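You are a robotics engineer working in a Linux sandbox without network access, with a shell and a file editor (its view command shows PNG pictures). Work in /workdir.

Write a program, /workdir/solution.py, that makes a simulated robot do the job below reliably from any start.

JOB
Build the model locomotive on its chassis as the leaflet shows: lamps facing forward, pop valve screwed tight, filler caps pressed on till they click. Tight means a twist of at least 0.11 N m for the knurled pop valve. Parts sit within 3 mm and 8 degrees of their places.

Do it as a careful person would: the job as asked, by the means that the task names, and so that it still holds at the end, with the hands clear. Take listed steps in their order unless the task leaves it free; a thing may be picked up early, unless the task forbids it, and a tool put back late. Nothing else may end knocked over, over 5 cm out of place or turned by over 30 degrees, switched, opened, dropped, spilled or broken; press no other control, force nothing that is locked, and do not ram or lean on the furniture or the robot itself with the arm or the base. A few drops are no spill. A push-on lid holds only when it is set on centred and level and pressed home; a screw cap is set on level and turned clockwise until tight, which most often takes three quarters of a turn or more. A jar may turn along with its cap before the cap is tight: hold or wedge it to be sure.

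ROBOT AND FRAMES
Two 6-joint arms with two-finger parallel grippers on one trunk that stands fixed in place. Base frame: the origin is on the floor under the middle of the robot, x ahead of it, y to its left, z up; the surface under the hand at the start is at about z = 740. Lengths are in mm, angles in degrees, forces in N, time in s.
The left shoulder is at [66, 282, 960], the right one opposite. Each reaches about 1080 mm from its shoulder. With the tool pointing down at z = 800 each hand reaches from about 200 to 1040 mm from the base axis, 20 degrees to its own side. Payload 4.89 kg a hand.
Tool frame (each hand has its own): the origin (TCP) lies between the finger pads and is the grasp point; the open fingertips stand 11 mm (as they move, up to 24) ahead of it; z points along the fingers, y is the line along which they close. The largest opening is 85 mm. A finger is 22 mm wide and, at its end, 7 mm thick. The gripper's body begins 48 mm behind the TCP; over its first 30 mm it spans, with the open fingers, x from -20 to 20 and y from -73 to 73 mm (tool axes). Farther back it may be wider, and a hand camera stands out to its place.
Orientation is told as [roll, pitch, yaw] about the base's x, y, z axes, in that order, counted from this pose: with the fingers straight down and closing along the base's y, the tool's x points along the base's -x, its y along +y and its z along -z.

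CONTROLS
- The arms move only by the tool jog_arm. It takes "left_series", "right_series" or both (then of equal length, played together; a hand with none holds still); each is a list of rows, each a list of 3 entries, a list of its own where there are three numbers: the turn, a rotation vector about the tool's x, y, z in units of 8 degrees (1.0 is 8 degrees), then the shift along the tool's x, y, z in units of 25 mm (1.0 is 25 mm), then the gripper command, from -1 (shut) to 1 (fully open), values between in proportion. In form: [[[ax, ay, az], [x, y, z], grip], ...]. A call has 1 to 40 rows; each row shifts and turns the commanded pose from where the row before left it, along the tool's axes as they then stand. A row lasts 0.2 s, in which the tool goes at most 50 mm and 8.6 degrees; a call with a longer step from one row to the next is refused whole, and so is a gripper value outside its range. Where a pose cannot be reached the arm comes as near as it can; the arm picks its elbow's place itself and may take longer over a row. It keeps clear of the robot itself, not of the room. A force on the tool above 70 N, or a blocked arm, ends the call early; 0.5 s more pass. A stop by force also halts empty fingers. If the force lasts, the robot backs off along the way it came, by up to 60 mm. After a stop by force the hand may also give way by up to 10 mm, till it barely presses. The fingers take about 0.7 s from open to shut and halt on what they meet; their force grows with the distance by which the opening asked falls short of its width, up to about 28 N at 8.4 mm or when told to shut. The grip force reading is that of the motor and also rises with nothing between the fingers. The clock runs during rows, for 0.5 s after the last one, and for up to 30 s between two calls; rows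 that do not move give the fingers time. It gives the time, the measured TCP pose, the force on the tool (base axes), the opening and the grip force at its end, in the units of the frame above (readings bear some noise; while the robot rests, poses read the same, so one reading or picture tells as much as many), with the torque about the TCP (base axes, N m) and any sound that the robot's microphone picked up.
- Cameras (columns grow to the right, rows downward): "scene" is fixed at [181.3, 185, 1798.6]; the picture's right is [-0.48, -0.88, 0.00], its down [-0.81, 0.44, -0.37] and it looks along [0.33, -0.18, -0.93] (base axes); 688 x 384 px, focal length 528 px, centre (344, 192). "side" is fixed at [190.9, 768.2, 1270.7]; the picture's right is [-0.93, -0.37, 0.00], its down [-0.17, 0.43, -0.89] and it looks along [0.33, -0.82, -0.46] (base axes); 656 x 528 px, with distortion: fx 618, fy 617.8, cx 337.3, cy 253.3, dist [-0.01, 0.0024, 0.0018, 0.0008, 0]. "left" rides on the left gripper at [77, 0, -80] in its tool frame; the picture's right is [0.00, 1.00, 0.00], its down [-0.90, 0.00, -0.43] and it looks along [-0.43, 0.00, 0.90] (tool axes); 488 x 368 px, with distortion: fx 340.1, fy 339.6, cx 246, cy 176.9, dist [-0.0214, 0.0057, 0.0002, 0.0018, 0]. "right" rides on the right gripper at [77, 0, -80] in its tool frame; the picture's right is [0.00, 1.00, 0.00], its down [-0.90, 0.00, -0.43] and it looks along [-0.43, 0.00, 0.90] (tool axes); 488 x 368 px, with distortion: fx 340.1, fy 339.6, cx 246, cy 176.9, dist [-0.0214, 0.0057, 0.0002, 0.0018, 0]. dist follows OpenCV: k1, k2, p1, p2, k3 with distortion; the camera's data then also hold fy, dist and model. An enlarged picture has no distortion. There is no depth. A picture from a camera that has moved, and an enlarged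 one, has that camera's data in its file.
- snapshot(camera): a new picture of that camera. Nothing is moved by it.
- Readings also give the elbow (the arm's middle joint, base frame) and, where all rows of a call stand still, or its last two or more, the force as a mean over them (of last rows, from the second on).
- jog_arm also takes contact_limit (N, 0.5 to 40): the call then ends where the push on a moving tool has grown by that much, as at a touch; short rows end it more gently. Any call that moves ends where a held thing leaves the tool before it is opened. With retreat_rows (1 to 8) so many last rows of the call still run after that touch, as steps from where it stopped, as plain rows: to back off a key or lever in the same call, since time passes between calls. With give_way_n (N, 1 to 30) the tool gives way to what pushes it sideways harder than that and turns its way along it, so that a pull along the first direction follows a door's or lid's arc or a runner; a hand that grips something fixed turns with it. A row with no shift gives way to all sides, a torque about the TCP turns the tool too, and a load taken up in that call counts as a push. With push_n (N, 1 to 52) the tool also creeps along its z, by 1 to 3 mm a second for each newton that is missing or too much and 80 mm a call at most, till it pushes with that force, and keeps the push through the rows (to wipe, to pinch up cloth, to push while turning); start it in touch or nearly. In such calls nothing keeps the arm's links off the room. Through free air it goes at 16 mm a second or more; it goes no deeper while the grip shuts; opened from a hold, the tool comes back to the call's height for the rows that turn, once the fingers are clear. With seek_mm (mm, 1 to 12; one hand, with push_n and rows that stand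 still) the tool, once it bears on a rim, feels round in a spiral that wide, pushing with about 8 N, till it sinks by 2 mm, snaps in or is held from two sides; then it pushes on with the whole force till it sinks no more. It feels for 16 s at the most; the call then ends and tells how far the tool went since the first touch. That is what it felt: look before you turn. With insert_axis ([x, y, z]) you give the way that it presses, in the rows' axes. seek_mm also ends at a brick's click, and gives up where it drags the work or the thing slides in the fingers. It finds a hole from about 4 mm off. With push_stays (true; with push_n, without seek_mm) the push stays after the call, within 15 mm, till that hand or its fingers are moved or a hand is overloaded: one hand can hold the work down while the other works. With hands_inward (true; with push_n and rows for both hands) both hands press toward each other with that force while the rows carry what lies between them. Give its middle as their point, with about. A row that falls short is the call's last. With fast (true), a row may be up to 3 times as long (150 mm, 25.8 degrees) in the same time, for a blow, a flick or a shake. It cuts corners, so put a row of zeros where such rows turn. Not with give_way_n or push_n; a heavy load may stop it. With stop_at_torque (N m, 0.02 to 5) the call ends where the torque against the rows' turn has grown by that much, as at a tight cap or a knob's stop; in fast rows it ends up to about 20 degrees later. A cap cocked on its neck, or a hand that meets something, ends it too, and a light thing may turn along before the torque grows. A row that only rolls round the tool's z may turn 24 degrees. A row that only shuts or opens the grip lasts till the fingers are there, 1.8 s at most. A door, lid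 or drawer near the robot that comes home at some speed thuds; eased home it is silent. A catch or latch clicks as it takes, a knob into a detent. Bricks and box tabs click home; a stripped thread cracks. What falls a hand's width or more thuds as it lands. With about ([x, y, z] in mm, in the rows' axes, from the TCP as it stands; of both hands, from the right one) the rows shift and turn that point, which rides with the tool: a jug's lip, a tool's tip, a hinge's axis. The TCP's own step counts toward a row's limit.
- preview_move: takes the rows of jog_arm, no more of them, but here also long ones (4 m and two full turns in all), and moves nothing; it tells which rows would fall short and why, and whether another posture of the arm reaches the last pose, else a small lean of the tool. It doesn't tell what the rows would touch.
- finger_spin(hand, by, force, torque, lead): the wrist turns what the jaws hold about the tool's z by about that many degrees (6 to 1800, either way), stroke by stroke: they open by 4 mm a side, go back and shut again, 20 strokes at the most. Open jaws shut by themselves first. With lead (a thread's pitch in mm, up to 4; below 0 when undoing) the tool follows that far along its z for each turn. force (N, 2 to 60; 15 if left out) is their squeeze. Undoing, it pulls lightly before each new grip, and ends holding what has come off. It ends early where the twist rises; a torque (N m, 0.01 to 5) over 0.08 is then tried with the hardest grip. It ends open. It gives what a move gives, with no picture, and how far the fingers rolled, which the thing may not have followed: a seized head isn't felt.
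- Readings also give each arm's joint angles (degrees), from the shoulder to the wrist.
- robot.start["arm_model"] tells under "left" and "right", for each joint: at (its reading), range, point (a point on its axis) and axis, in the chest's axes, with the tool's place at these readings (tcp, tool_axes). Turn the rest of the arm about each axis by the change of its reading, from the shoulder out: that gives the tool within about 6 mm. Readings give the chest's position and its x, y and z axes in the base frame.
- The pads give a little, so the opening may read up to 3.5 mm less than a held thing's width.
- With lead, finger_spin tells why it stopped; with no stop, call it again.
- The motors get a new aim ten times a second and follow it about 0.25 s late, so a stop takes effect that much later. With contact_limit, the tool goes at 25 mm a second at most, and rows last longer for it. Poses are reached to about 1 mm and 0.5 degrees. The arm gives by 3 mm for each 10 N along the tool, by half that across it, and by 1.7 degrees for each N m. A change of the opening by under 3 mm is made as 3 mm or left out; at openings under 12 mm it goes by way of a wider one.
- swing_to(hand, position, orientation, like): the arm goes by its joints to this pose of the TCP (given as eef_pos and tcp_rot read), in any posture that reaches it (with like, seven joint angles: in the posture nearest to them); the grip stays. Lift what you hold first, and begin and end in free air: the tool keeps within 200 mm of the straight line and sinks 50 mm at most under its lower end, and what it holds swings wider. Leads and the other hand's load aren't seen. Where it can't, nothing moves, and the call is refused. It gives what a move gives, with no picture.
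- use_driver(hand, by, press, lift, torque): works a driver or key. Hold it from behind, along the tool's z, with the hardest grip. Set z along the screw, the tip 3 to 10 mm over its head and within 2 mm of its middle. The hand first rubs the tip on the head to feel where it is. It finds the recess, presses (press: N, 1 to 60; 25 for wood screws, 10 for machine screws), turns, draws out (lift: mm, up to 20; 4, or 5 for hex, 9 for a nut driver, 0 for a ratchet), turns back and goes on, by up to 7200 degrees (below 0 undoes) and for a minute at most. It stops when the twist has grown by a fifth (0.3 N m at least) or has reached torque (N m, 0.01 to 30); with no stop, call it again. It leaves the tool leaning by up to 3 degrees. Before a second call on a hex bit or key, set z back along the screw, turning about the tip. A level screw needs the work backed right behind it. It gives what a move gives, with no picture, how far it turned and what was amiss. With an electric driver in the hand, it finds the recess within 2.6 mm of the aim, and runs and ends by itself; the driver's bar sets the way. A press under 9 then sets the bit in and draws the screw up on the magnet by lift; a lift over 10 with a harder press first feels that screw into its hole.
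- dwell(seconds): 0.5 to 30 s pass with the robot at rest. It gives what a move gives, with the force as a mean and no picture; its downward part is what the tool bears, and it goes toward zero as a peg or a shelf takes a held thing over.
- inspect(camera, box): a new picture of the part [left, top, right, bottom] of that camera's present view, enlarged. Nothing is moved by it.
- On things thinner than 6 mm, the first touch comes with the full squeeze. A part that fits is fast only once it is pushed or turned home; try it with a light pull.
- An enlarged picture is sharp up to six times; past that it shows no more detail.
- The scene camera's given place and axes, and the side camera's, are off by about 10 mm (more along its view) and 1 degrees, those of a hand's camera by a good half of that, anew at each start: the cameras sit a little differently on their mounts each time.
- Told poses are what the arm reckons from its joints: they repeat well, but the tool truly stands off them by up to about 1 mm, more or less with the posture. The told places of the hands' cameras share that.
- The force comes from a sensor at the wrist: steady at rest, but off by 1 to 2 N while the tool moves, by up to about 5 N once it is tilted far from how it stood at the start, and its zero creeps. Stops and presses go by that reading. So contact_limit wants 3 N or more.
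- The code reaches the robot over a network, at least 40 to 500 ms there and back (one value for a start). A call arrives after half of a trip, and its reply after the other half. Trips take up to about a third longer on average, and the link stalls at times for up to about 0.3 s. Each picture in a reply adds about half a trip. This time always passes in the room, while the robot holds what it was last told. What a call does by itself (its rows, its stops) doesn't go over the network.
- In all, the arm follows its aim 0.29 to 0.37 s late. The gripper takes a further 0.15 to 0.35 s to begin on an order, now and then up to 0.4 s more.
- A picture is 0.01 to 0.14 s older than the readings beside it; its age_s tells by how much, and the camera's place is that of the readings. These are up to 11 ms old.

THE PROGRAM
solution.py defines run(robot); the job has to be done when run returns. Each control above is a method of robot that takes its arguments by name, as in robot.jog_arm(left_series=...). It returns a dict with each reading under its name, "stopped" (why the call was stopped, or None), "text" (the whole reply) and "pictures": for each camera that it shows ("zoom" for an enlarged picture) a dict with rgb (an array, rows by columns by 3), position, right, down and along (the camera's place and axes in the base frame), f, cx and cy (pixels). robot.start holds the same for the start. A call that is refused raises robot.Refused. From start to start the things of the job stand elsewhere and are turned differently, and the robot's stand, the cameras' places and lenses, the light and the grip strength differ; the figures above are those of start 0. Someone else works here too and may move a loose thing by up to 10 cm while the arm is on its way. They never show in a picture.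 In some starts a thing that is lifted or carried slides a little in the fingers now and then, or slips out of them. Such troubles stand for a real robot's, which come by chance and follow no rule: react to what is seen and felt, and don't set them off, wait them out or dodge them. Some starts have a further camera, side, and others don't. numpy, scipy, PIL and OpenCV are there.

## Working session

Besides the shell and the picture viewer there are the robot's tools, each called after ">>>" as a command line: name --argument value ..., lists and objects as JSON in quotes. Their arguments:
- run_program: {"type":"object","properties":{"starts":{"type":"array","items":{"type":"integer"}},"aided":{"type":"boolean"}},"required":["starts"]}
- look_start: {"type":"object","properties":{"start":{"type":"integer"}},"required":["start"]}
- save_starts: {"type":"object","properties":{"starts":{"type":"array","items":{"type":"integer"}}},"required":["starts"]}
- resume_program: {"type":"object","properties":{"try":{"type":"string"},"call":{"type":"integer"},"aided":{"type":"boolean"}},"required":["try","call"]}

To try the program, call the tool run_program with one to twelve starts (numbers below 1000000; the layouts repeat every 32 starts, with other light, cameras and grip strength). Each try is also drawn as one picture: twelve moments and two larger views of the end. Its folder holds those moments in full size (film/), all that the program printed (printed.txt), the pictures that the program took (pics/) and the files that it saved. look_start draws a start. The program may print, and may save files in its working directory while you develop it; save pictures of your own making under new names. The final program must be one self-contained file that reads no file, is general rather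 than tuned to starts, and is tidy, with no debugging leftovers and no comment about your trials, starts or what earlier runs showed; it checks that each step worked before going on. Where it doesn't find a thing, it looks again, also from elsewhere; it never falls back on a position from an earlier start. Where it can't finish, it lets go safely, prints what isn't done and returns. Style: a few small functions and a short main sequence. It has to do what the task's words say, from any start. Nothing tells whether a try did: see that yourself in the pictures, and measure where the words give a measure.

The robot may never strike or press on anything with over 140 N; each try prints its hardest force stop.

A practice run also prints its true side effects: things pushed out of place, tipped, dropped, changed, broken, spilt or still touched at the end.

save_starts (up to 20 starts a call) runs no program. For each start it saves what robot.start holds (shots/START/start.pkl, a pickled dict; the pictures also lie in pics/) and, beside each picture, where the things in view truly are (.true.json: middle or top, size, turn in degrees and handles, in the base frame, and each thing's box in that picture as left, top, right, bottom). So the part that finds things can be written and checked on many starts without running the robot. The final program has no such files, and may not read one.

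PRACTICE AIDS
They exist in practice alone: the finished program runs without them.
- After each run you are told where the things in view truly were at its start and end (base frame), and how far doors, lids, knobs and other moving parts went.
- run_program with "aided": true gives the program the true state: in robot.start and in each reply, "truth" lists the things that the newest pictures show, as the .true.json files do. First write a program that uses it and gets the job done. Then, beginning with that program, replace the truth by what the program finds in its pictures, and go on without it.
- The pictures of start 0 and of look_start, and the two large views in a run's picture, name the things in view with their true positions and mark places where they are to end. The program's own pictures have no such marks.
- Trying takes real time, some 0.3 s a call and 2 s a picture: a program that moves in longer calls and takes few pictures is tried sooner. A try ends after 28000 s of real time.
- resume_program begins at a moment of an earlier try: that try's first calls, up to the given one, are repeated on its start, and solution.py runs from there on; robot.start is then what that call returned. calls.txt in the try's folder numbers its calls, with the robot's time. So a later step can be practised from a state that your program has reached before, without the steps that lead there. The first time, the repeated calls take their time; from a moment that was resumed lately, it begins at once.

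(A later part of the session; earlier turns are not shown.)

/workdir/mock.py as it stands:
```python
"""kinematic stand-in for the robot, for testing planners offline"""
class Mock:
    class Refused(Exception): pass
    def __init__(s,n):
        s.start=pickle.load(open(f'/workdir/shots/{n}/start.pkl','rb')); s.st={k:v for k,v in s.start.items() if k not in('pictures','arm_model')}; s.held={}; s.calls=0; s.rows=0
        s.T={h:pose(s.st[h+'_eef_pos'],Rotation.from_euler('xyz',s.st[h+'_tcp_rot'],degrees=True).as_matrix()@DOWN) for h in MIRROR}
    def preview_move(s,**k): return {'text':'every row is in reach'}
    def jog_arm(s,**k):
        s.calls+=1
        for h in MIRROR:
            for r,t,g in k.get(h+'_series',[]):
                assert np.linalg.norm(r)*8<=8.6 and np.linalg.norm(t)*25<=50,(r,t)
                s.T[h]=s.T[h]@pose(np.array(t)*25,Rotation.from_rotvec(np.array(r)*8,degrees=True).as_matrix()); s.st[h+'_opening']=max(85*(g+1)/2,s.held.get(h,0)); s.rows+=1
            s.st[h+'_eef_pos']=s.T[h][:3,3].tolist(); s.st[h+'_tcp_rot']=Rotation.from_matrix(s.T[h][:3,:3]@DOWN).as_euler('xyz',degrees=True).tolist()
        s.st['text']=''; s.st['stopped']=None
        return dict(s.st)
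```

>>> run_program --starts '[1,3,4,13]'

```text
start 1: the program ran to its end; ended at 2038 s after 907 calls; force stops 0; side effects: none; picture: runs/018_start1/film.png
truly, at the start (base frame, mm): side tank middle [453.0, 140.0, 767.0], turned 57.0 degrees; side tank middle [535.0, 31.0, 767.0], turned 147.0 degrees; green boiler middle [538.0, 344.0, 776.0], turned -160.0 degrees; black smokebox middle [944.0, -90.0, 786.0], turned -124.0 degrees; smokebox door middle [849.0, -206.0, 768.0], turned 168.0 degrees; copper capped chimney middle [1026.0, -104.0, 772.0], turned -89.0 degrees; brass dome middle [1053.0, -152.0, 764.0], turned 128.0 degrees; red gas tank middle [766.0, -163.0, 771.0], turned 31.0 degrees; cab front middle [595.0, 159.0, 797.0], turned -45.0 degrees; coal bunker middle [535.0, 219.0, 797.0], turned -45.0 degrees; cab roof middle [945.0, -317.0, 759.0], turned 115.0 degrees; front buffer middle [792.0, -129.0, 757.0], turned -37.0 degrees; white head lamp middle [441.0, 75.0, 749.0], turned -94.0 degrees; front buffer middle [653.0, -146.0, 747.0], turned -1.0 degrees; white head lamp middle [616.0, 8.0, 761.0], turned 128.0 degrees; tank filler cap middle [660.0, 26.0, 755.0], turned -45.0 degrees
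truly, at the end (base frame, mm): side tank middle [758.0, 8.0, 839.0], turned -45.0 degrees; side tank middle [812.0, 63.0, 839.0], turned 135.0 degrees; green boiler middle [789.0, 32.0, 857.0], turned -45.0 degrees; black smokebox middle [842.0, -21.0, 858.0], turned -45.0 degrees; smokebox door middle [857.0, -36.0, 855.0], turned -44.0 degrees; copper capped chimney middle [842.0, -22.0, 906.0], turned -72.0 degrees; brass dome middle [805.0, 16.0, 895.0], turned 131.0 degrees; red gas tank middle [726.0, 94.0, 843.0], turned 82.0 degrees; cab front middle [743.0, 78.0, 869.0], turned 135.0 degrees; coal bunker middle [706.0, 114.0, 869.0], turned -45.0 degrees; cab roof middle [727.0, 94.0, 919.0], turned 135.0 degrees; front buffer middle [894.0, -29.0, 807.0], turned -44.0 degrees; white head lamp middle [835.0, -72.0, 833.0], turned -45.0 degrees; front buffer middle [849.0, -74.0, 807.0], turned -45.0 degrees; white head lamp middle [893.0, -15.0, 833.0], turned -45.0 degrees; tank filler cap middle [812.0, 63.0, 858.0], turned -179.0 degrees
Setback: no free way for the hand.
The locomotive is built.

start 3: the program ran to its end; ended at 3231 s after 1571 calls; force stops 0; side effects: none; picture: runs/018_start3/film.png
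truly, at the start (base frame, mm): side tank middle [256.0, 240.0, 767.0], turned -127.0 degrees; side tank middle [290.0, 96.0, 767.0], turned 92.0 degrees; green boiler middle [513.0, 242.0, 785.0], turned 41.0 degrees; black smokebox middle [274.0, -206.0, 786.0], turned -16.0 degrees; smokebox door middle [394.0, -260.0, 768.0], turned -113.0 degrees; copper capped chimney middle [504.0, -474.0, 763.0], turned -79.0 degrees; brass dome middle [458.0, -348.0, 764.0], turned -17.0 degrees; red gas tank middle [251.0, -136.0, 771.0], turned 106.0 degrees; cab front middle [383.0, 142.0, 797.0], turned -90.0 degrees; coal bunker middle [383.0, 227.0, 797.0], turned -90.0 degrees; cab roof middle [270.0, -441.0, 758.0], turned 72.0 degrees; front buffer middle [307.0, -297.0, 757.0], turned 161.0 degrees; white head lamp middle [473.0, 106.0, 761.0], turned 78.0 degrees; front buffer middle [291.0, -24.0, 756.0], turned -79.0 degrees; white head lamp middle [522.0, -4.0, 761.0], turned 105.0 degrees; tank filler cap middle [381.0, 95.0, 755.0], turned -26.0 degrees
truly, at the end (base frame, mm): side tank middle [392.0, -54.0, 839.0], turned 92.0 degrees; side tank middle [469.0, -52.0, 839.0], turned -89.0 degrees; green boiler middle [430.0, -58.0, 857.0], turned -88.0 degrees; black smokebox middle [432.0, -133.0, 858.0], turned -88.0 degrees; smokebox door middle [433.0, -155.0, 854.0], turned -87.0 degrees; copper capped chimney middle [432.0, -133.0, 906.0], turned 14.0 degrees; brass dome middle [431.0, -79.0, 895.0], turned -76.0 degrees; red gas tank middle [428.0, 30.0, 843.0], turned -30.0 degrees; cab front middle [429.0, 7.0, 869.0], turned -89.0 degrees; coal bunker middle [427.0, 58.0, 869.0], turned -88.0 degrees; cab roof middle [428.0, 29.0, 919.0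], turned -89.0 degrees; front buffer middle [466.0, -174.0, 807.0], turned -89.0 degrees; white head lamp middle [489.0, 131.0, 761.0], turned 178.0 degrees; front buffer middle [474.0, -293.0, 756.0], turned 176.0 degrees; white head lamp middle [293.0, 208.0, 761.0], turned 165.0 degrees; tank filler cap middle [392.0, -54.0, 859.0], turned 124.0 degrees
Setback: the fingers did not close on the filler cap.
Setback: the buffer would not go on.
Setback: the buffer would not go on.
Setback: the buffer would not go on.
Setback: the buffer would not go on.
Setback: the buffer would not go on.
Setback: the buffer would not go on.
Setback: the buffer would not go on.
Setback: the buffer would not go on.
Setback: the buffer would not go on.
Stopped: the buffer could not be put on.
Not done: buffer, buffer, lamp, lamp.

start 4: the program ran to its end; ended at 2335 s after 1371 calls; force stops 0; side effects: none; picture: runs/018_start4/film.png
truly, at the start (base frame, mm): side tank middle [427.0, 262.0, 767.0], turned -90.0 degrees; side tank middle [415.0, 63.0, 767.0], turned 91.0 degrees; green boiler middle [456.0, 386.0, 776.0], turned -126.0 degrees; black smokebox middle [630.0, -233.0, 786.0], turned -90.0 degrees; smokebox door middle [530.0, -258.0, 777.0], turned -90.0 degrees; copper capped chimney middle [706.0, -313.0, 763.0], turned -58.0 degrees; brass dome middle [564.0, -421.0, 755.0], turned 63.0 degrees; red gas tank middle [357.0, 143.0, 751.0], turned -90.0 degrees; cab front middle [533.0, 192.0, 797.0], turned -90.0 degrees; coal bunker middle [533.0, 277.0, 797.0], turned -90.0 degrees; cab roof middle [473.0, -338.0, 765.0], turned -90.0 degrees; front buffer middle [411.0, -157.0, 756.0], turned -93.0 degrees; white head lamp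 middle [459.0, 141.0, 761.0], turned -24.0 degrees; front buffer middle [408.0, -94.0, 757.0], turned -130.0 degrees; white head lamp middle [622.0, -189.0, 761.0], turned 174.0 degrees; tank filler cap middle [570.0, 150.0, 755.0], turned 83.0 degrees
truly, at the end (base frame, mm): side tank middle [541.0, -30.0, 839.0], turned 90.0 degrees; side tank middle [619.0, -30.0, 839.0], turned 90.0 degrees; green boiler middle [580.0, -35.0, 857.0], turned -90.0 degrees; black smokebox middle [580.0, -110.0, 858.0], turned -90.0 degrees; smokebox door middle [580.0, -131.0, 855.0], turned -90.0 degrees; copper capped chimney middle [580.0, -111.0, 906.0], turned -162.0 degrees; brass dome middle [581.0, -57.0, 895.0], turned -71.0 degrees; red gas tank middle [580.0, 53.0, 843.0], turned 49.0 degrees; cab front middle [580.0, 30.0, 869.0], turned -90.0 degrees; coal bunker middle [580.0, 81.0, 869.0], turned -90.0 degrees; cab roof middle [580.0, 52.0, 919.0], turned 90.0 degrees; front buffer middle [612.0, -152.0, 807.0], turned -90.0 degrees; white head lamp middle [621.0, -142.0, 833.0], turned -89.0 degrees; front buffer middle [548.0, -152.0, 807.0], turned -90.0 degrees; white head lamp middle [539.0, -142.0, 833.0], turned -90.0 degrees; tank filler cap middle [541.0, -30.0, 859.0], turned -165.0 degrees
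Setback: no lamp was found.
Setback: no lamp was found.
The locomotive is built.

start 13: the program ran to its end; ended at 1969 s after 1026 calls; force stops 0; side effects: none; picture: runs/018_start13/film.png
truly, at the start (base frame, mm): side tank middle [513.0, 335.0, 767.0], turned 179.0 degrees; side tank middle [499.0, 173.0, 767.0], turned -178.0 degrees; green boiler middle [678.0, 470.0, 776.0], turned -159.0 degrees; black smokebox middle [506.0, 35.0, 786.0], turned -1.0 degrees; smokebox door middle [594.0, -162.0, 773.0], turned -171.0 degrees; copper capped chimney middle [820.0, -249.0, 752.0], turned -91.0 degrees; brass dome middle [718.0, -340.0, 755.0], turned 174.0 degrees; red gas tank middle [772.0, 107.0, 771.0], turned -133.0 degrees; cab front middle [633.0, 292.0, 797.0], turned -90.0 degrees; coal bunker middle [633.0, 377.0, 797.0], turned -90.0 degrees; cab roof middle [513.0, -298.0, 758.0], turned -45.0 degrees; front buffer middle [523.0, -39.0, 757.0], turned 115.0 degrees; white head lamp middle [465.0, -83.0, 749.0], turned 58.0 degrees; front buffer middle [488.0, -145.0, 755.0], turned 153.0 degrees; white head lamp middle [661.0, -103.0, 761.0], turned -25.0 degrees; tank filler cap middle [618.0, 253.0, 755.0], turned 56.0 degrees
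truly, at the end (base frame, mm): side tank middle [642.0, 70.0, 839.0], turned -90.0 degrees; side tank middle [720.0, 70.0, 839.0], turned -90.0 degrees; green boiler middle [680.0, 65.0, 857.0], turned -91.0 degrees; black smokebox middle [681.0, -11.0, 858.0], turned -91.0 degrees; smokebox door middle [680.0, -31.0, 855.0], turned -91.0 degrees; copper capped chimney middle [680.0, -11.0, 906.0], turned -92.0 degrees; brass dome middle [680.0, 43.0, 895.0], turned -88.0 degrees; cab front middle [681.0, 130.0, 869.0], turned -90.0 degrees; coal bunker middle [680.0, 181.0, 869.0], turned -90.0 degrees; cab roof middle [681.0, 152.0, 919.0], turned -90.0 degrees; front buffer middle [712.0, -52.0, 807.0], turned -91.0 degrees; white head lamp middle [640.0, -42.0, 833.0], turned -90.0 degrees; front buffer middle [648.0, -52.0, 807.0], turned -90.0 degrees; white head lamp middle [722.0, -42.0, 833.0], turned -90.0 degrees; tank filler cap middle [642.0, 70.0, 858.0], turned -173.0 degrees; tank filler cap middle [720.0, 70.0, 858.0], turned -73.0 degrees
Setback: the side tank has left the fingers.
Setback: the side tank has left the fingers.
Setback: the pop valve has left the fingers.
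The locomotive is built.
```

```bash
cd /workdir && cat L; cat o1.txt; W=170 ./L 018_start3 | grep -n "=====" | awk '{printf "%s; ", $0} END {print ""}' | sed 's/=====//g' | cut -c1-2500
```

```text
#!/bin/bash
# L [run-prefix] : prints the log of the (last) run
d=$(ls -d /workdir/runs/$1 2>/dev/null || ls -d /workdir/runs/$1* | tail -1); sed "s/np.float64//g; s/  */ /g; s/\([0-9]\.[0-9][0-9]\)[0-9]*/\1/g; s/^\[ *\([0-9]*\) [0-9]* #\([0-9]*\)\]/\1#\2/; s/\[ /[/g" $d/log.txt | grep -v "changed by as much" | grep -v "{.stops so far" | cut -c1-${W:-240}
--- scene 1 [580. -30. 821.   0.   0. -90.]
   480s grasps 23 costly [('filler cap', 5.9, 0), ('filler cap', 4.1, 0), ('lamp', 4.1, 0)]
--- scene 2 [580. -30. 821.   0.   0. -90.]
   604s grasps 28 costly [('filler cap', 5.3, 0), ('filler cap', 6.3, 0), ('filler cap', 6.0, 0), ('chimney', 4.3, 0), ('buffer', 5.7, 0)]
--- scene 3 [785.  35. 821.   0.   0. -45.]
   198s grasps 23 costly [('lamp', 4.1, 0)]
--- scene 4 [630. -30. 821.   0.   0. -90.]
71:690#155  side tank; 82:738#188  side tank; 93:791#223  filler cap; 110:863#271  filler cap; 116:900#289  filler cap; 134:976#355  boiler; 145:1011#387  smokebox; 157:1059#422  chimney; 168:1090#454  dome; 180:1127#487  pop valve; 188:1164#512  pop valve; 210:1313#565  smokebox door; 218:1349#589  smokebox door; 229:1386#623  gas tank; 240:1427#655  coal bunker; 268:1550#713  cab front; 279:1582#745  cab roof; 291:1626#781  buffer; 300:1655#805  buffer; 312:1685#839  buffer; 343:1834#915  buffer; 370:1935#972  buffer; 396:2045#1028  buffer; 411:2142#1105  buffer; 438:2254#1164  buffer; 465:2368#1221  buffer; 491:2477#1277  buffer; 509:2611#1354  buffer; 522:2695#1399  buffer; 548:2796#1456  buffer; 575:2892#1512  buffer; 
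```

```bash
cd /workdir && W=200 ./L 018_start3 | sed -n '291,372p'
```

```text
1626#781 ===== buffer
1632#787 examined buffer right 187 0.72 0.43 0.0 [-0.5 2.4 0. 1.8 -0.4 0.2]
1636#787 as it lies 6.21
1636#787 plan right cost 6.21 w 13.8 grip [21.64 0. -3.31] leans [(13.0), (13.0)]
1640#792 last look 188 0.71 111 [-0.02 -0.06 0.01] [-0.2 0.05 -0. ]
1644#795 gripped buffer opening 14.1 of 13.8 miss [-0.01 -0.27 -0.58 0.1 -0.24 0.01] F [0.5 -0.2 -0.2]
1646#797 weight buffer 0.09 [0.5 -1.1 -1.4]
1650#801 in hand 189 0.48 [0.43 0.02 0.35] [0. -0.22 -0.06]
1651#801 slid? 0.6 [-0.18 0.03 1.6 ] [0. -1.48 -0.09]
1655#805 ===== buffer
1661#812 examined buffer right 191 0.7 0.72 0.0 [1.2 -0.4 0.7 0.5 -1.9 89.9]
1661#812 plan right cost 2.71 w 21.8 grip [16.08 0. 21.68] leans [(3.0), (15.0)]
1665#817 last look 192 0.7 89 [-0.01 0.03 0.21] [0.01 0.13 -0.02]
1667#820 gripped buffer opening 21.7 of 21.8 miss [0.5 0.2 0.15 -0.11 -0.13 -0.18] F [0.2 -0.6 0.1]
1668#822 weight buffer 0.09 [0.2 0.1 -0.9]
1671#826 in hand 193 0.57 [-0.08 0.01 -0.03] [-0.01 0.44 -0.02]
1672#827 chassis 194 0.88 36 [0.05 -1.54 -0. ] [1.51 0.29 -0. -0. 0. -0.32]
1675#829 touch [0.24 -0.46 7.78 -0.36 0.01 0.15] F [1.8 0.3 -0.7] op 21.7
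1677#830 push [-0.02 -0.31 0.75 -0.18 -0.09 -0.14] F [3. -0.8 -0.7]
1685#839 examined buffer right 196 0.67 -0.05 0.0 [-2.6 0.5 -0.8 0.5 4.2 2.8]
1685#839 in place? buffer [2.64 -0.53 -0.82] 4.23
1685#839 ===== buffer
1692#845 examined buffer right 198 0.67 0.88 0.0 [-50.1 -45.5 -28.2 15.6 -9.1 -69.3]
1698#848 examined buffer right 199 0.27 -0.16 0.0 [-3.7 10.3 0.7 1.3 1.4 -8.1]
1710#860 survey 0.66 buffer 0.38 0.33 [112. 14. 35. -21. 37. -24.]
1714#860 survey 0.55 buffer 0.37 0.31 [116. 14. 35. 39. 21. 160.]
1715#860 survey 0.0 buffer 0.63 0.24 [-264. -129. -58. -76. -20. -143.]
1729#866 examined buffer right 209 0.8 0.59 0.0 [0.1 0.2 0.2 0.8 -0.6 87.7]
1730#866 plan right cost 2.66 w 21.8 grip [16.08 0. 21.68] leans [(3.0), (15.0)]
1735#871 last look 210 0.75 87 [-0.01 0. 0.23] [-0.48 -0.13 -0.01]
1736#874 gripped buffer opening 21.7 of 21.8 miss [0.71 -0.07 0.06 -0.3 0.17 -0.02] F [-0.2 -0.6 -0.3]
1737#876 weight buffer 0.09 [0.3 -0.8 -0.5]
1744#880 in hand 211 0.73 [-0.03 -0.01 0.04] [0.01 0.16 0.03]
1745#881 chassis 212 0.59 39 [0.23 -1.12 -0. ] [1.11 0.4 -0. -0. 0. -0.29]
1748#883 touch [-0.16 -0.54 33.86 -0.26 0.28 -0.24] F [0.4 -1.4 -1. ] op 21.7
1751#884 push [-0.12 -0.6 33.74 0.07 0.18 0.05] F [1.6 -7.6 -1.2]
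1771#885 < jog_arm {'push_n': 12, 'insert_axis': [-0.96, -0.00, 0.25], 'seek_mm': 4} {'the right tool went since the first touch': [0.0, 1.0, 0.5]} | the right tool went since the first touch: [0.0, 1
1771#885 seek [0.56 -0.47 32.92 0.3 0.48 -0.43] F [-2.3 -9.7 -2.1]
1775#890 in hand 213 0.64 [0.06 0.05 0.11] [-0.01 -0.11 -0.04]
1775#891 chassis 214 0.58 40 [-0.38 -0.43 -0. ] [0.39 -0.11 -0. -0. 0. -0.33]
1778#893 touch [-0.21 -0.02 32.36 -0.28 -0.33 0.17] F [0.8 -1. -0.9] op 21.7
1780#894 push [-0.13 -0.12 32.25 -0.28 -0.03 0.17] F [0.6 -7.7 -0.9]
1798#895 < jog_arm {'push_n': 12, 'insert_axis': [-0.96, 0.00, 0.25], 'seek_mm': 4} {'the right tool went since the first touch': [-0.4, 0.9, 0.1]} | the right tool went since the first touch: [-0.4, 
1798#895 seek [0.13 0.29 31.37 -0.05 0.07 0.07] F [-0.4 -7.9 -0.8]
1802#900 in hand 215 0.58 [0.07 0.04 0.1 ] [-0.01 -0.18 -0.02]
1802#901 chassis 216 0.6 40 [-0.62 0.15 0. ] [-0.2 -0.33 -0. 0. -0. -0.34]
1805#903 touch [-0.46 -0.1 31.23 -0.13 -0.11 0.01] F [0.7 -1.8 -1.4] op 21.7
1807#904 push [-0.44 -0.1 31.09 -0.13 0.09 0.01] F [0.5 -7.6 -1. ]
1825#905 < jog_arm {'push_n': 12, 'insert_axis': [-0.96, -0.00, 0.25], 'seek_mm': 4} {'the right tool went since the first touch': [-0.3, 1.0, 0.5]} | the right tool went since the first touch: [-0.3,
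1825#905 seek [0.04 0.31 30.07 -0.13 0.39 -0.37] F [0.3 -8. -2.5]
1826#906 SETBACK the buffer would not go on 
1830#911 in hand 217 0.65 [0.11 0.05 0.13] [-0.02 -0.11 -0.06]
1834#915 ===== buffer
1839#922 examined buffer right 219 0.67 0.56 0.0 [-0.2 -0. 1. -0. -0.1 91.7]
1839#922 plan right cost 2.85 w 21.8 grip [-16.08 0. 21.68] leans [(2.0), (21.0)]
1845#928 last look 220 0.75 140 [0. 0.03 0.05] [0.91 -0.15 -0.03]
1847#931 gripped buffer opening 21.7 of 21.8 miss [0.37 0.29 0.35 0.1 0.28 -0.18] F [0.4 -0.5 -0.2]
1848#933 weight buffer 0.09 [0.1 -0.3 -1.4]
1850#937 in hand 221 0.54 [0.16 -0.04 0.17] [-0.01 -0.18 0.03]
1851#937 slid? 0.6 [-0.55 -0.04 1.26] [0. -1.27 -0.01]
1852#938 chassis 222 0.32 176 [-0.06 1.33 -0. ] [-1.33 0.05 -0. -0. -0. -0.25]
1854#940 touch [1.22 0.38 30.05 0.2 -0.32 -0.13] F [0.7 -1.1 -0.6] op 21.7
1856#941 push [1.06 0.53 29.89 0.33 -0.8 -0.17] F [0.6 -7.4 -0.6]
1872#942 < jog_arm {'push_n': 12, 'insert_axis': [0.96, -0.00, 0.26], 'seek_mm': 4} {'the right tool went since the first touch': [-0.6, 0.8, -0.1]} | the right tool went since the first touch: [-0.6,
1872#942 seek [1.04 0.03 29.11 0.05 -0.53 -0.53] F [-1.4 -7.7 -1.1]
1875#947 in hand 223 0.7 [-0.02 -0.03 -0.03] [0.04 -0.1 -0.12]
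1875#948 chassis 224 0.26 197 [-0.02 0.09 -0. ] [-0.09 0.11 -0. -0. -0. -0.27]
1877#950 touch [-0.32 0.6 29.03 -0.16 0.01 0.3 ] F [0.3 -1.3 -1.1] op 21.7
1879#951 push [-0.46 0.62 28.99 -0.21 -0.21 0.29] F [0.3 -7.7 -0.9]
1896#952 < jog_arm {'push_n': 12, 'insert_axis': [0.95, 0.00, 0.28], 'seek_mm': 4} {'the right tool went since the first touch': [0.9, 1.0, 0.1]} | the right tool went since the first touch: [0.9, 1.0
1896#952 seek [-0.54 1.21 27.92 -0.4 -0.62 -0.41] F [-2.7 -9.4 -1.2]
1899#957 in hand 225 0.7 [-0.05 -0.04 -0.07] [0.04 -0.12 -0.12]
1900#958 chassis 226 0.23 196 [0.14 -0.05 -0. ] [0.06 0.24 -0. -0. -0. -0.25]
1902#960 touch [0.41 0.08 27.85 -0.26 0.2 0.03] F [0.2 -1.5 -0.9] op 21.7
1904#961 push [0.28 0.21 27.75 -0.28 -0.12 0.01] F [-0.1 -8. -1.3]
1922#962 < jog_arm {'push_n': 12, 'insert_axis': [0.95, 0.00, 0.28], 'seek_mm': 4} {'the right tool went since the first touch': [0.2, 0.9, -0.1]} | the right tool went since the first touch: [0.2, 0.
1922#962 seek [0.32 0.06 27.08 -0.14 -0.23 -0.68] F [-1.8 -7.8 -0.6]
1923#963 SETBACK the buffer would not go on 
1927#968 in hand 227 0.69 [-0.03 -0.01 -0.03] [0.02 -0.06 -0.08]
1935#972 ===== buffer
1940#979 examined buffer right 229 0.75 0.72 0.0 [-0.4 -0.2 0.3 1. -0.4 0. ]
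1940#979 plan right cost 3.0 w 21.8 grip [18.41 0. 15.3 ] leans [(14.0), (30.0)]
```

View /workdir/runs/018_start3/film.png

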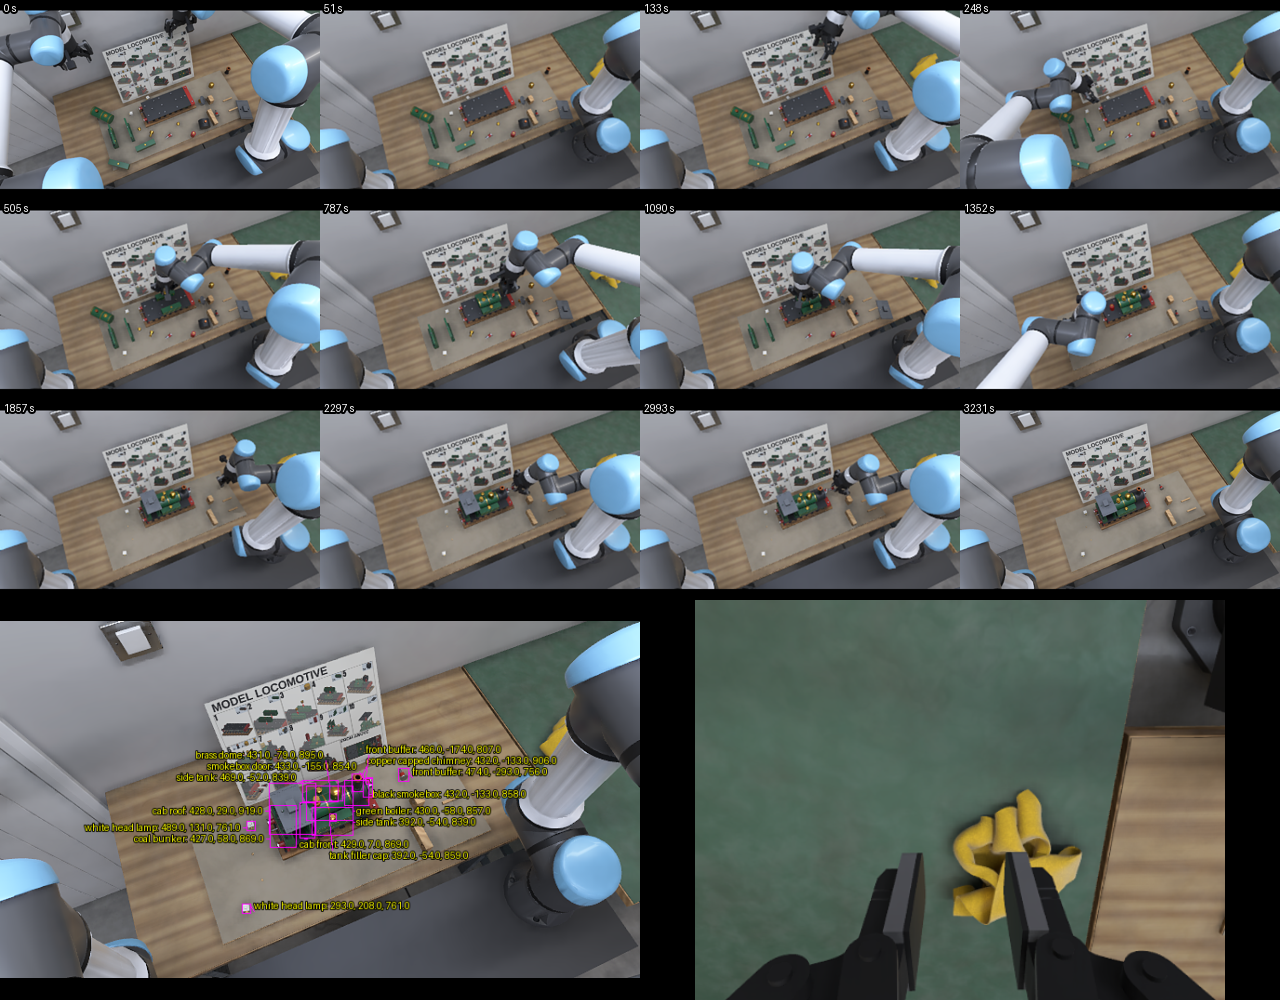

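```bash
cd /workdir && export OMP_NUM_THREADS=1 OPENBLAS_NUM_THREADS=1; cat vw.py; cat scene.py; cat src/30_vision.py; O=1 python3 vw.py 018_start3 195 196 197 198
```

```text
"""vw.py RUN idx... : pictures (with O=1 overlays of known parts) """
import sys
from core import *
exec(open('truth.py').read())
import glob
run=sorted(glob.glob('runs/'+sys.argv[1]+'*'))[-1]; D=pickle.load(open(run+'/views.pkl','rb')); ims=[]
for i in sys.argv[2:]:
    d=D[int(i)]
    if 'jpg' in d: d['rgb']=cv2.imdecode(d['jpg'],1)
    v=View(d,d['camera'],[Thing(finger_shape(round(d['opening'])),d['tool'])])
    th=[Thing(KN[n],T) for n,T in d['known']]+([Thing(CHASSIS,d['chassis'])] if 'chassis' in d else [])
    im=overlay(v,[t for t in th if v.shows(t.centre,-200)],1,th) if os.environ.get('O') else v.rgb.copy()
    cv2.putText(im,i,(2,14),0,0.5,(255,255,0),1); ims.append(im)
mont(ims,int(os.environ.get('C',4)),'v/a.png',float(os.environ.get('S',0.8)))
"""rebuilds bench + evidence from saved views"""
import glob
exec(open('truth.py').read()); exec(open('mock.py').read())
_D={}
def saved(run):
    if run not in _D:
        _D.clear(); _D[run]=pickle.load(open(sorted(glob.glob('/workdir/runs/'+run+'*'))[-1]+'/views.pkl','rb'))
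    return _D[run]
def view_at(run,i):
    d=dict(saved(run)[i])
    if 'jpg' in d: d['rgb']=cv2.imdecode(d['jpg'],1)
    v=View(d,d['camera'],[Thing(finger_shape(round(d['opening'])),d['tool'])]); v.d=d; v.index=i; return v
def bench_at(run,i):
    d=saved(run)[i]; b=Bench(Mock(0)); b.settle(d['frame']); b.chassis.pose=d.get('chassis',d['frame']); th=[Thing(KN[n],T) for n,T in d['known']]; n=d.get('nloose',len(th))
    b.loose=th[:n]; b.built=dict(zip(b.steps,th[n:])); return b
def target(b,v,kind=None):
    c=[t for t in (*b.loose,*b.built.values()) if kind in (None,t.shape)]
    return min(c,key=lambda t:np.linalg.norm(v.project(t.centre)-v.size/2))
# ---------------------------------------------------------------- seeing

class View:
    """A picture without distortion, with its camera's pose and the things that ride on that camera."""

    def __init__(self, picture, camera, riders=()):
        self.rgb, self.f = picture["rgb"], picture["f"]
        self.middle = np.array([picture["cx"], picture["cy"]])
        self.size = np.array(self.rgb.shape[1::-1])
        self.camera, self.riders = camera, list(riders)
        self.tones = cv2.GaussianBlur(np.log(self.rgb.astype(np.float32) + 25), (0, 0), 0.8)

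    @property
    def eye(self):
        return self.camera[:3, 3]

    def project(self, points):
        local = (points - self.eye) @ self.camera[:3, :3]
        return self.middle + self.f * local[..., :2] / np.maximum(local[..., 2:], 1.0)

    def rays(self, pixels):
        return unit(np.c_[(pixels - self.middle) / self.f, np.ones(len(pixels))]) @ self.camera[:3, :3].T

    def scale(self, points):
        """Pixels to the millimetre."""
        return self.f / np.maximum((points - self.eye) @ self.camera[:3, 2], 1.0)

    def shows(self, points, margin=3):
        pixels = self.project(points)
        return np.all((pixels > margin) & (pixels < self.size - 1 - margin), axis=-1)


def hidden(eye, points, things, slack=0.6):
    """Which points lie behind one of the things."""
    result = np.zeros(len(points), bool)
    rays, lengths = unit(points - eye), np.linalg.norm(points - eye, axis=1)
    for thing in things:
        result |= thing.hits(eye, rays)[0] < lengths - slack
    return result


def visible_edges(shape, T, view, others):
    edges = shape.outline(apply(inverse(T), view.eye))
    edges = edges[view.shows(apply(T, edges[:, :3]))]
    edges = edges[::len(edges) // 700 + 1]
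    return edges[~hidden(view.eye, apply(T, edges[:, :3]), [*view.riders, Thing(shape, T), *others])]


def trace_edges(view, T, edges, reach):
    """Looks across each edge for a step in the picture about `reach` mm off at most.

    Returns the pixels of the steps, the normals, the steps' trustworthiness and their distance in pixels."""
    points = apply(T, edges[:, :3])
    pixels = view.project(points)
    along = unit(view.project(points + 0.1 * edges[:, 3:] @ T[:3, :3].T) - pixels)
    normals = along[:, ::-1] * [-1, 1]
    spread = max(1.2, reach * np.median(view.scale(points)))
    ways = np.arange(-int(2 * spread) - 3, int(2 * spread) + 4)
    profile = 0
    for aside in (-1.5, 0, 1.5):
        where = (pixels[:, None] + ways[:, None] * normals[:, None] + aside * along[:, None]).astype(np.float32)
        profile += cv2.remap(view.tones, where[..., 0], where[..., 1], cv2.INTER_LINEAR,
                             borderMode=cv2.BORDER_REPLICATE) / 3
    slope = np.linalg.norm(profile[:, 2:] - profile[:, :-2], axis=2)
    before, here, after = slope[:, :-2], slope[:, 1:-1], slope[:, 2:]
    merit = (here >= before) * (here >= after) * here / (here + 0.25) * np.exp(-0.5 * (ways[2:-2] / spread) ** 2)
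    best = np.arange(len(edges)), merit.argmax(1)
    a, b, c = before[best], here[best], after[best]
    offsets = ways[2:-2][best[1]] + np.clip(0.5 * (a - c) / np.minimum(a - 2 * b + c, -1e-6), -1, 1)
    trust = np.clip((b - 0.04) / 0.15, 0, 1) * (merit[best] > 0)
    return pixels + offsets[:, None] * normals, normals, trust, offsets, spread


def leeway(shifts, turns, axes=np.eye(3)):
    """Weights that allow a pose to stray by so many millimetres along the axes and degrees about them."""
    weights = np.kron(np.eye(2), axes.T) / np.r_[shifts * np.ones(3), turns * np.ones(3)][:, None]
    return weights.T @ weights


def fit_edges(shape, start, views, others=(), reaches=(2.0, 1.2, 0.7, 0.4, 0.3), prior=leeway(10, 10)):
    """Moves a pose, as far as the prior allows, until the shape's edges lie on those in the pictures."""
    T = start
    for reach in reaches:
        traced = []
        for view in views:
            edges = visible_edges(shape, T, view, others)
            if len(edges) > 5:
                traced.append((view, edges[:, :3], *trace_edges(view, T, edges, reach)))
        for _ in range(4):
            centre = apply(T, shape.centre)
            normal, pull = prior, prior @ np.r_[apply(start, shape.centre) - centre, turn_vector(start @ inverse(T))]
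            for view, points, steps, normals, trust, _, spread in traced:
                points = apply(T, points)
                pixels = view.project(points)
                misses = np.sum((steps - pixels) * normals, 1)
                slant = -np.sum(normals * (pixels - view.middle), 1) / view.f
                gain = np.c_[normals, slant] @ view.camera[:3, :3].T * view.scale(points)[:, None]
                jacobian = np.c_[gain, np.radians(np.cross(points - centre, gain))]
                variance = max(len(points), 40) * (0.12 + (0.08 * view.scale(centre)) ** 2)
                weighted = jacobian.T * trust ** 2 / (1 + (2 * misses / spread) ** 2) / variance
                normal, pull = normal + weighted @ jacobian, pull + weighted @ misses
            T = nudged(T, np.linalg.solve(normal, pull), centre)
    return T


def edge_support(shape, T, views, others=()):
    """The share of the shape's visible edges that the pictures bear out, and how many those are."""
    hits = [np.zeros(0)]
    for view in views:
        edges = visible_edges(shape, T, view, others)
        if len(edges) > 5:
            _, _, trust, offsets, spread = trace_edges(view, T, edges, 0.25)
            hits.append(np.sqrt(trust) * np.exp(-0.5 * (offsets / spread) ** 2))
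    hits = np.concatenate(hits)
    return hits.sum() / max(len(hits), 20), len(hits)
```

View /workdir/v/a.png

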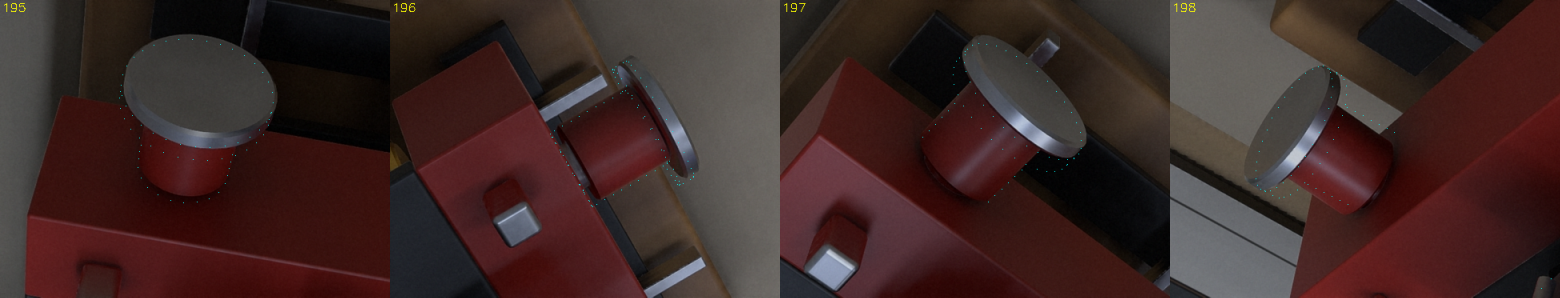

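```bash
cd /workdir && W=170 ./L 018_start4 | grep -n "=====\|SETBACK" | tail -8;  W=170 ./L 018_start4 | awk '/===== lamp/{c++} c>=1' | head -90
```

```text
242:1238#670 ===== buffer
255:1272#704 ===== lamp
281:1444#810 ===== lamp
314:1703#1001 SETBACK no lamp was found 
315:1703#1001 ===== lamp
346:1950#1180 SETBACK no lamp was found 
347:1950#1180 ===== lamp
378:2138#1312 ===== lamp
1272#704 ===== lamp
1285#712 examined lamp left 168 0.17 1.0 0.0 [-25.4 12.9 19.1 35.8 139.4 97.2]
1296#724 survey 0.66 lamp 0.15 0.99 [-237. 229. -72. -59. 86. 83.]
1300#724 survey 0.55 lamp 0.23 0.95 [-237. 214. -73. 47. 95. -90.]
1304#724 survey 0.0 lamp 0.18 0.98 [-238. 230. -70. 61. 89. -72.]
1309#724 survey 0.0 lamp 0.33 0.89 [-242. 306. -68. 75. 61. -59.]
1314#724 survey 0.0 lamp 0.26 0.84 [-247. 196. -72. 25. 77. 34.]
1318#724 survey 0.0 lamp 0.29 0.85 [-241. 196. -66. 83. 71. -51.]
1372#774 survey 0.66 lamp 0.25 0.71 [-239. 162. -61. 128. 32. 5.]
1376#774 survey 0.55 lamp 0.19 0.87 [-234. 167. -77. -1. -11. 38.]
1379#774 survey 0.0 lamp 0.4 0.9 [-248. 163. -69. 4. 71. 7.]
1382#774 survey 0.0 lamp 0.47 0.98 [-250. 293. -69. -15. 71. -20.]
1386#774 survey 0.0 lamp 0.33 0.46 [-243. 129. -78. 2. 9. 21.]
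1389#774 survey 0.0 lamp 0.64 0.59 [-171. -123. -71. 1. 2. 66.]
1406#783 examined lamp left 210 0.67 0.4 1.0 [1.2 -0.4 -0.6 -2.3 -2.4 0.2]
1409#783 plan left cost 1.94 w 17.9 grip [1.05 3.56 31.16] leans [(11.0), (10.0)]
1413#788 last look 211 0.73 109 [0.03 0.01 -0.18] [-0.19 0.3 0.01]
1415#791 gripped lamp opening 17.9 of 17.9 miss [-0.17 -0.05 0.21 -0.37 0.35 -0.12] F [-0.4 -1.2 1.3]
1416#793 weight lamp 0.13 [-0.5 -1.6 0.9]
1423#797 in hand 212 0.54 [-0.06 -0.05 -0.07] [-0.11 -0.29 -0.02]
1424#797 slid? 0.66 [-0.35 -0.04 -0.01] [-0.1 -3.1 0.01]
1426#798 chassis 213 0.93 116 [0.37 0.44 0. ] [-0.2 0.39 0. -0. 0. 0.03]
1429#800 touch [0.13 0.24 7.86 0.15 0.21 0.08] F [-0.2 -1.4 0.9] op 17.9
1431#801 push [-0.02 0.19 -0.14 0.05 -0.28 -0.01] F [-1.6 -0.7 7.8]
1444#810 examined lamp left 215 0.69 0.58 1.0 [-0.1 -0.2 -0.2 -0.6 1.4 0.1]
1444#810 in place? lamp [0.19 -0.13 -0.28] 1.51
1444#810 ===== lamp
1452#816 examined lamp left 217 0.35 0.97 0.0 [9.4 -27.3 4.9 58.5 75.8 -49.7]
1460#819 examined lamp left 218 0.2 1.0 0.0 [15. -26.5 8. 87.9 39.9 -23. ]
1471#831 survey 0.66 lamp 0.35 0.64 [-246. 280. -68. -28. 111. 70.]
1475#831 survey 0.55 lamp 0.22 0.97 [-228. 274. -69. -106. -44. 71.]
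1478#831 survey 0.0 lamp 0.28 0.85 [-235. 277. -64. -120. -62. 69.]
1479#831 survey 0.0 lamp 0.31 0.9 [-240. 210. -71. 51. 82. -101.]
1481#831 survey 0.0 lamp 0.39 0.8 [-244. 167. -70. -31. 108. 112.]
1483#831 survey 0.0 lamp 0.31 0.61 [-246. 281. -69. -25. 105. 73.]
1531#881 survey 0.66 lamp 0.49 0.79 [-242. 309. -70. 16. 117. -122.]
1532#881 survey 0.55 lamp 0.5 0.79 [-242. 309. -70. 16. 118. -122.]
1533#881 survey 0.0 lamp 0.5 0.79 [-242. 309. -70. 16. 118. -122.]
1545#889 examined lamp left 260 0.3 0.82 0.0 [4.6 -12.3 25.4 -89.2 -9.7 10.6]
1551#892 examined lamp left 261 0.19 0.98 0.0 [-2.1 2.4 31.3 3. 0.9 61.1]
1563#904 survey 0.66 lamp 0.53 0.73 [-247. 276. -65. -32. 106. 114.]
1567#904 survey 0.55 lamp 0.54 0.72 [-247. 276. -65. -32. 106. 114.]
1571#904 survey 0.0 lamp 0.54 0.72 [-247. 276. -65. -32. 106. 114.]
1582#910 examined lamp left 271 0.11 0.89 0.0 [-13.1 -2.7 -6.3 59.8 139.2 -53.9]
1592#922 survey 0.66 lamp 0.29 0.86 [-225. 264. -74. 79. 13. -24.]
1594#922 survey 0.55 lamp 0.32 0.86 [-226. 237. -73. -88. 16. 14.]
1597#922 survey 0.0 lamp 0.28 0.9 [-228. 279. -70. 71. 68. -69.]
1598#922 survey 0.0 lamp 0.37 0.86 [-229. 194. -70. -90. -0. -2.]
1600#922 survey 0.0 lamp 0.34 0.77 [-228. 185. -73. 60. 64. -83.]
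1605#922 survey 0.0 lamp 0.2 0.81 [-225. 288. -58. 95. 151. -1.]
1654#972 survey 0.66 lamp 0.38 0.6 [-229. 128. -71. -45. 92. 108.]
1656#972 survey 0.55 lamp 0.45 0.89 [-230. 277. -70. -16. 120. 117.]
1658#972 survey 0.0 lamp 0.46 0.89 [-230. 277. -70. -16. 120. 116.]
1671#980 examined lamp left 313 0.28 0.68 0.0 [1. 0.8 -10.4 -2.9 -0.2 -10.9]
1676#983 examined lamp left 314 0.39 0.59 0.0 [-10.2 3.1 -32.4 41.7 78.7 3.8]
1686#995 survey 0.66 lamp 0.49 0.79 [-232. 306. -67. 30. 112. -107.]
1690#995 survey 0.55 lamp 0.51 0.8 [-232. 305. -67. 30. 114. -105.]
1695#995 survey 0.0 lamp 0.51 0.8 [-232. 305. -67. 30. 114. -105.]
1703#1001 examined lamp left 324 0.25 0.7 0.0 [0.1 1.8 28. 6.4 0.5 -4.3]
1703#1001 SETBACK no lamp was found 
1703#1001 ===== lamp
1716#1013 survey 0.66 lamp 0.47 0.93 [-230. 281. -71. -31. 109. 111.]
1722#1013 survey 0.55 lamp 0.47 0.94 [-230. 279. -71. -31. 108. 112.]
1729#1013 survey 0.0 lamp 0.47 0.94 [-230. 279. -71. -31. 108. 112.]
1739#1019 examined lamp left 334 0.22 0.8 0.0 [-2.4 -3.6 -25.3 -156.6 42.6 8.3]
1750#1031 survey 0.66 lamp 0.43 0.92 [-231. 299. -69. 30. 112. -109.]
1754#1031 survey 0.55 lamp 0.48 0.87 [-231. 304. -69. 30. 112. -107.]
1758#1031 survey 0.0 lamp 0.48 0.86 [-231. 304. -70. 31. 108. -112.]
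1766#1037 examined lamp left 344 0.17 0.74 0.0 [-2.7 5.4 44. 2.9 -4.7 131.7]
1778#1049 survey 0.66 lamp 0.46 0.93 [-230. 275. -70. -30. 110. 109.]
1782#1049 survey 0.55 lamp 0.49 0.93 [-230. 277. -70. -31. 107. 113.]
1787#1049 survey 0.0 lamp 0.45 0.93 [-230. 276. -70. -31. 106. 114.]
1796#1055 examined lamp left 354 0.29 0.9 0.0 [-0.8 -6.5 -22.6 -109.1 133.4 13.4]
1803#1059 examined lamp left 355 0.27 0.85 0.0 [-0. 5.6 -16.1 -127. 116.6 10.3]
1814#1071 survey 0.66 lamp 0.41 0.65 [-224. 305. -68. 73. 62. -66.]
1817#1071 survey 0.55 lamp 0.54 0.57 [-224. 306. -66. 101. -3. -1.]
1820#1071 survey 0.0 lamp 0.39 0.52 [-223. 309. -68. 11. 146. -99.]
1823#1071 survey 0.0 lamp 0.39 0.52 [-223. 309. -68. 11. 146. -99.]
1826#1071 survey 0.0 lamp 0.39 0.52 [-223. 309. -68. 11. 146. -99.]
1828#1071 survey 0.0 lamp 0.39 0.52 [-223. 309. -68. 11. 146. -99.]
1870#1121 survey 0.66 lamp 0.37 0.44 [-222. 124. -71. -68. -37. -33.]
1874#1121 survey 0.55 lamp 0.36 0.49 [-221. 123. -72. 26. -112. -115.]
1876#1121 survey 0.0 lamp 0.35 0.44 [-222. 123. -70. -73. -41. -34.]
1878#1121 survey 0.0 lamp 0.34 0.49 [-229. 158. -68. -41. 84. 120.]
1880#1121 survey 0.0 lamp 0.27 0.51 [-216. 191. -71. -113. 29. 123.]
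1882#1121 survey 0.0 lamp 0.4 0.77 [-224. 232. -73. -26. 27. 173.]
1934#1171 survey 0.66 lamp 0.37 0.51 [-225. 145. -70. 96. -18. 5.]
1935#1171 survey 0.55 lamp 0.53 0.67 [-225. 290. -69. -94. -13. -14.]
1936#1171 survey 0.0 lamp 0.54 0.67 [-225. 290. -70. -93. -13. -14.]
1945#1177 examined lamp left 429 0.29 0.88 0.0 [-1.2 -1. -13.5 4.9 -4.6 81.4]
```

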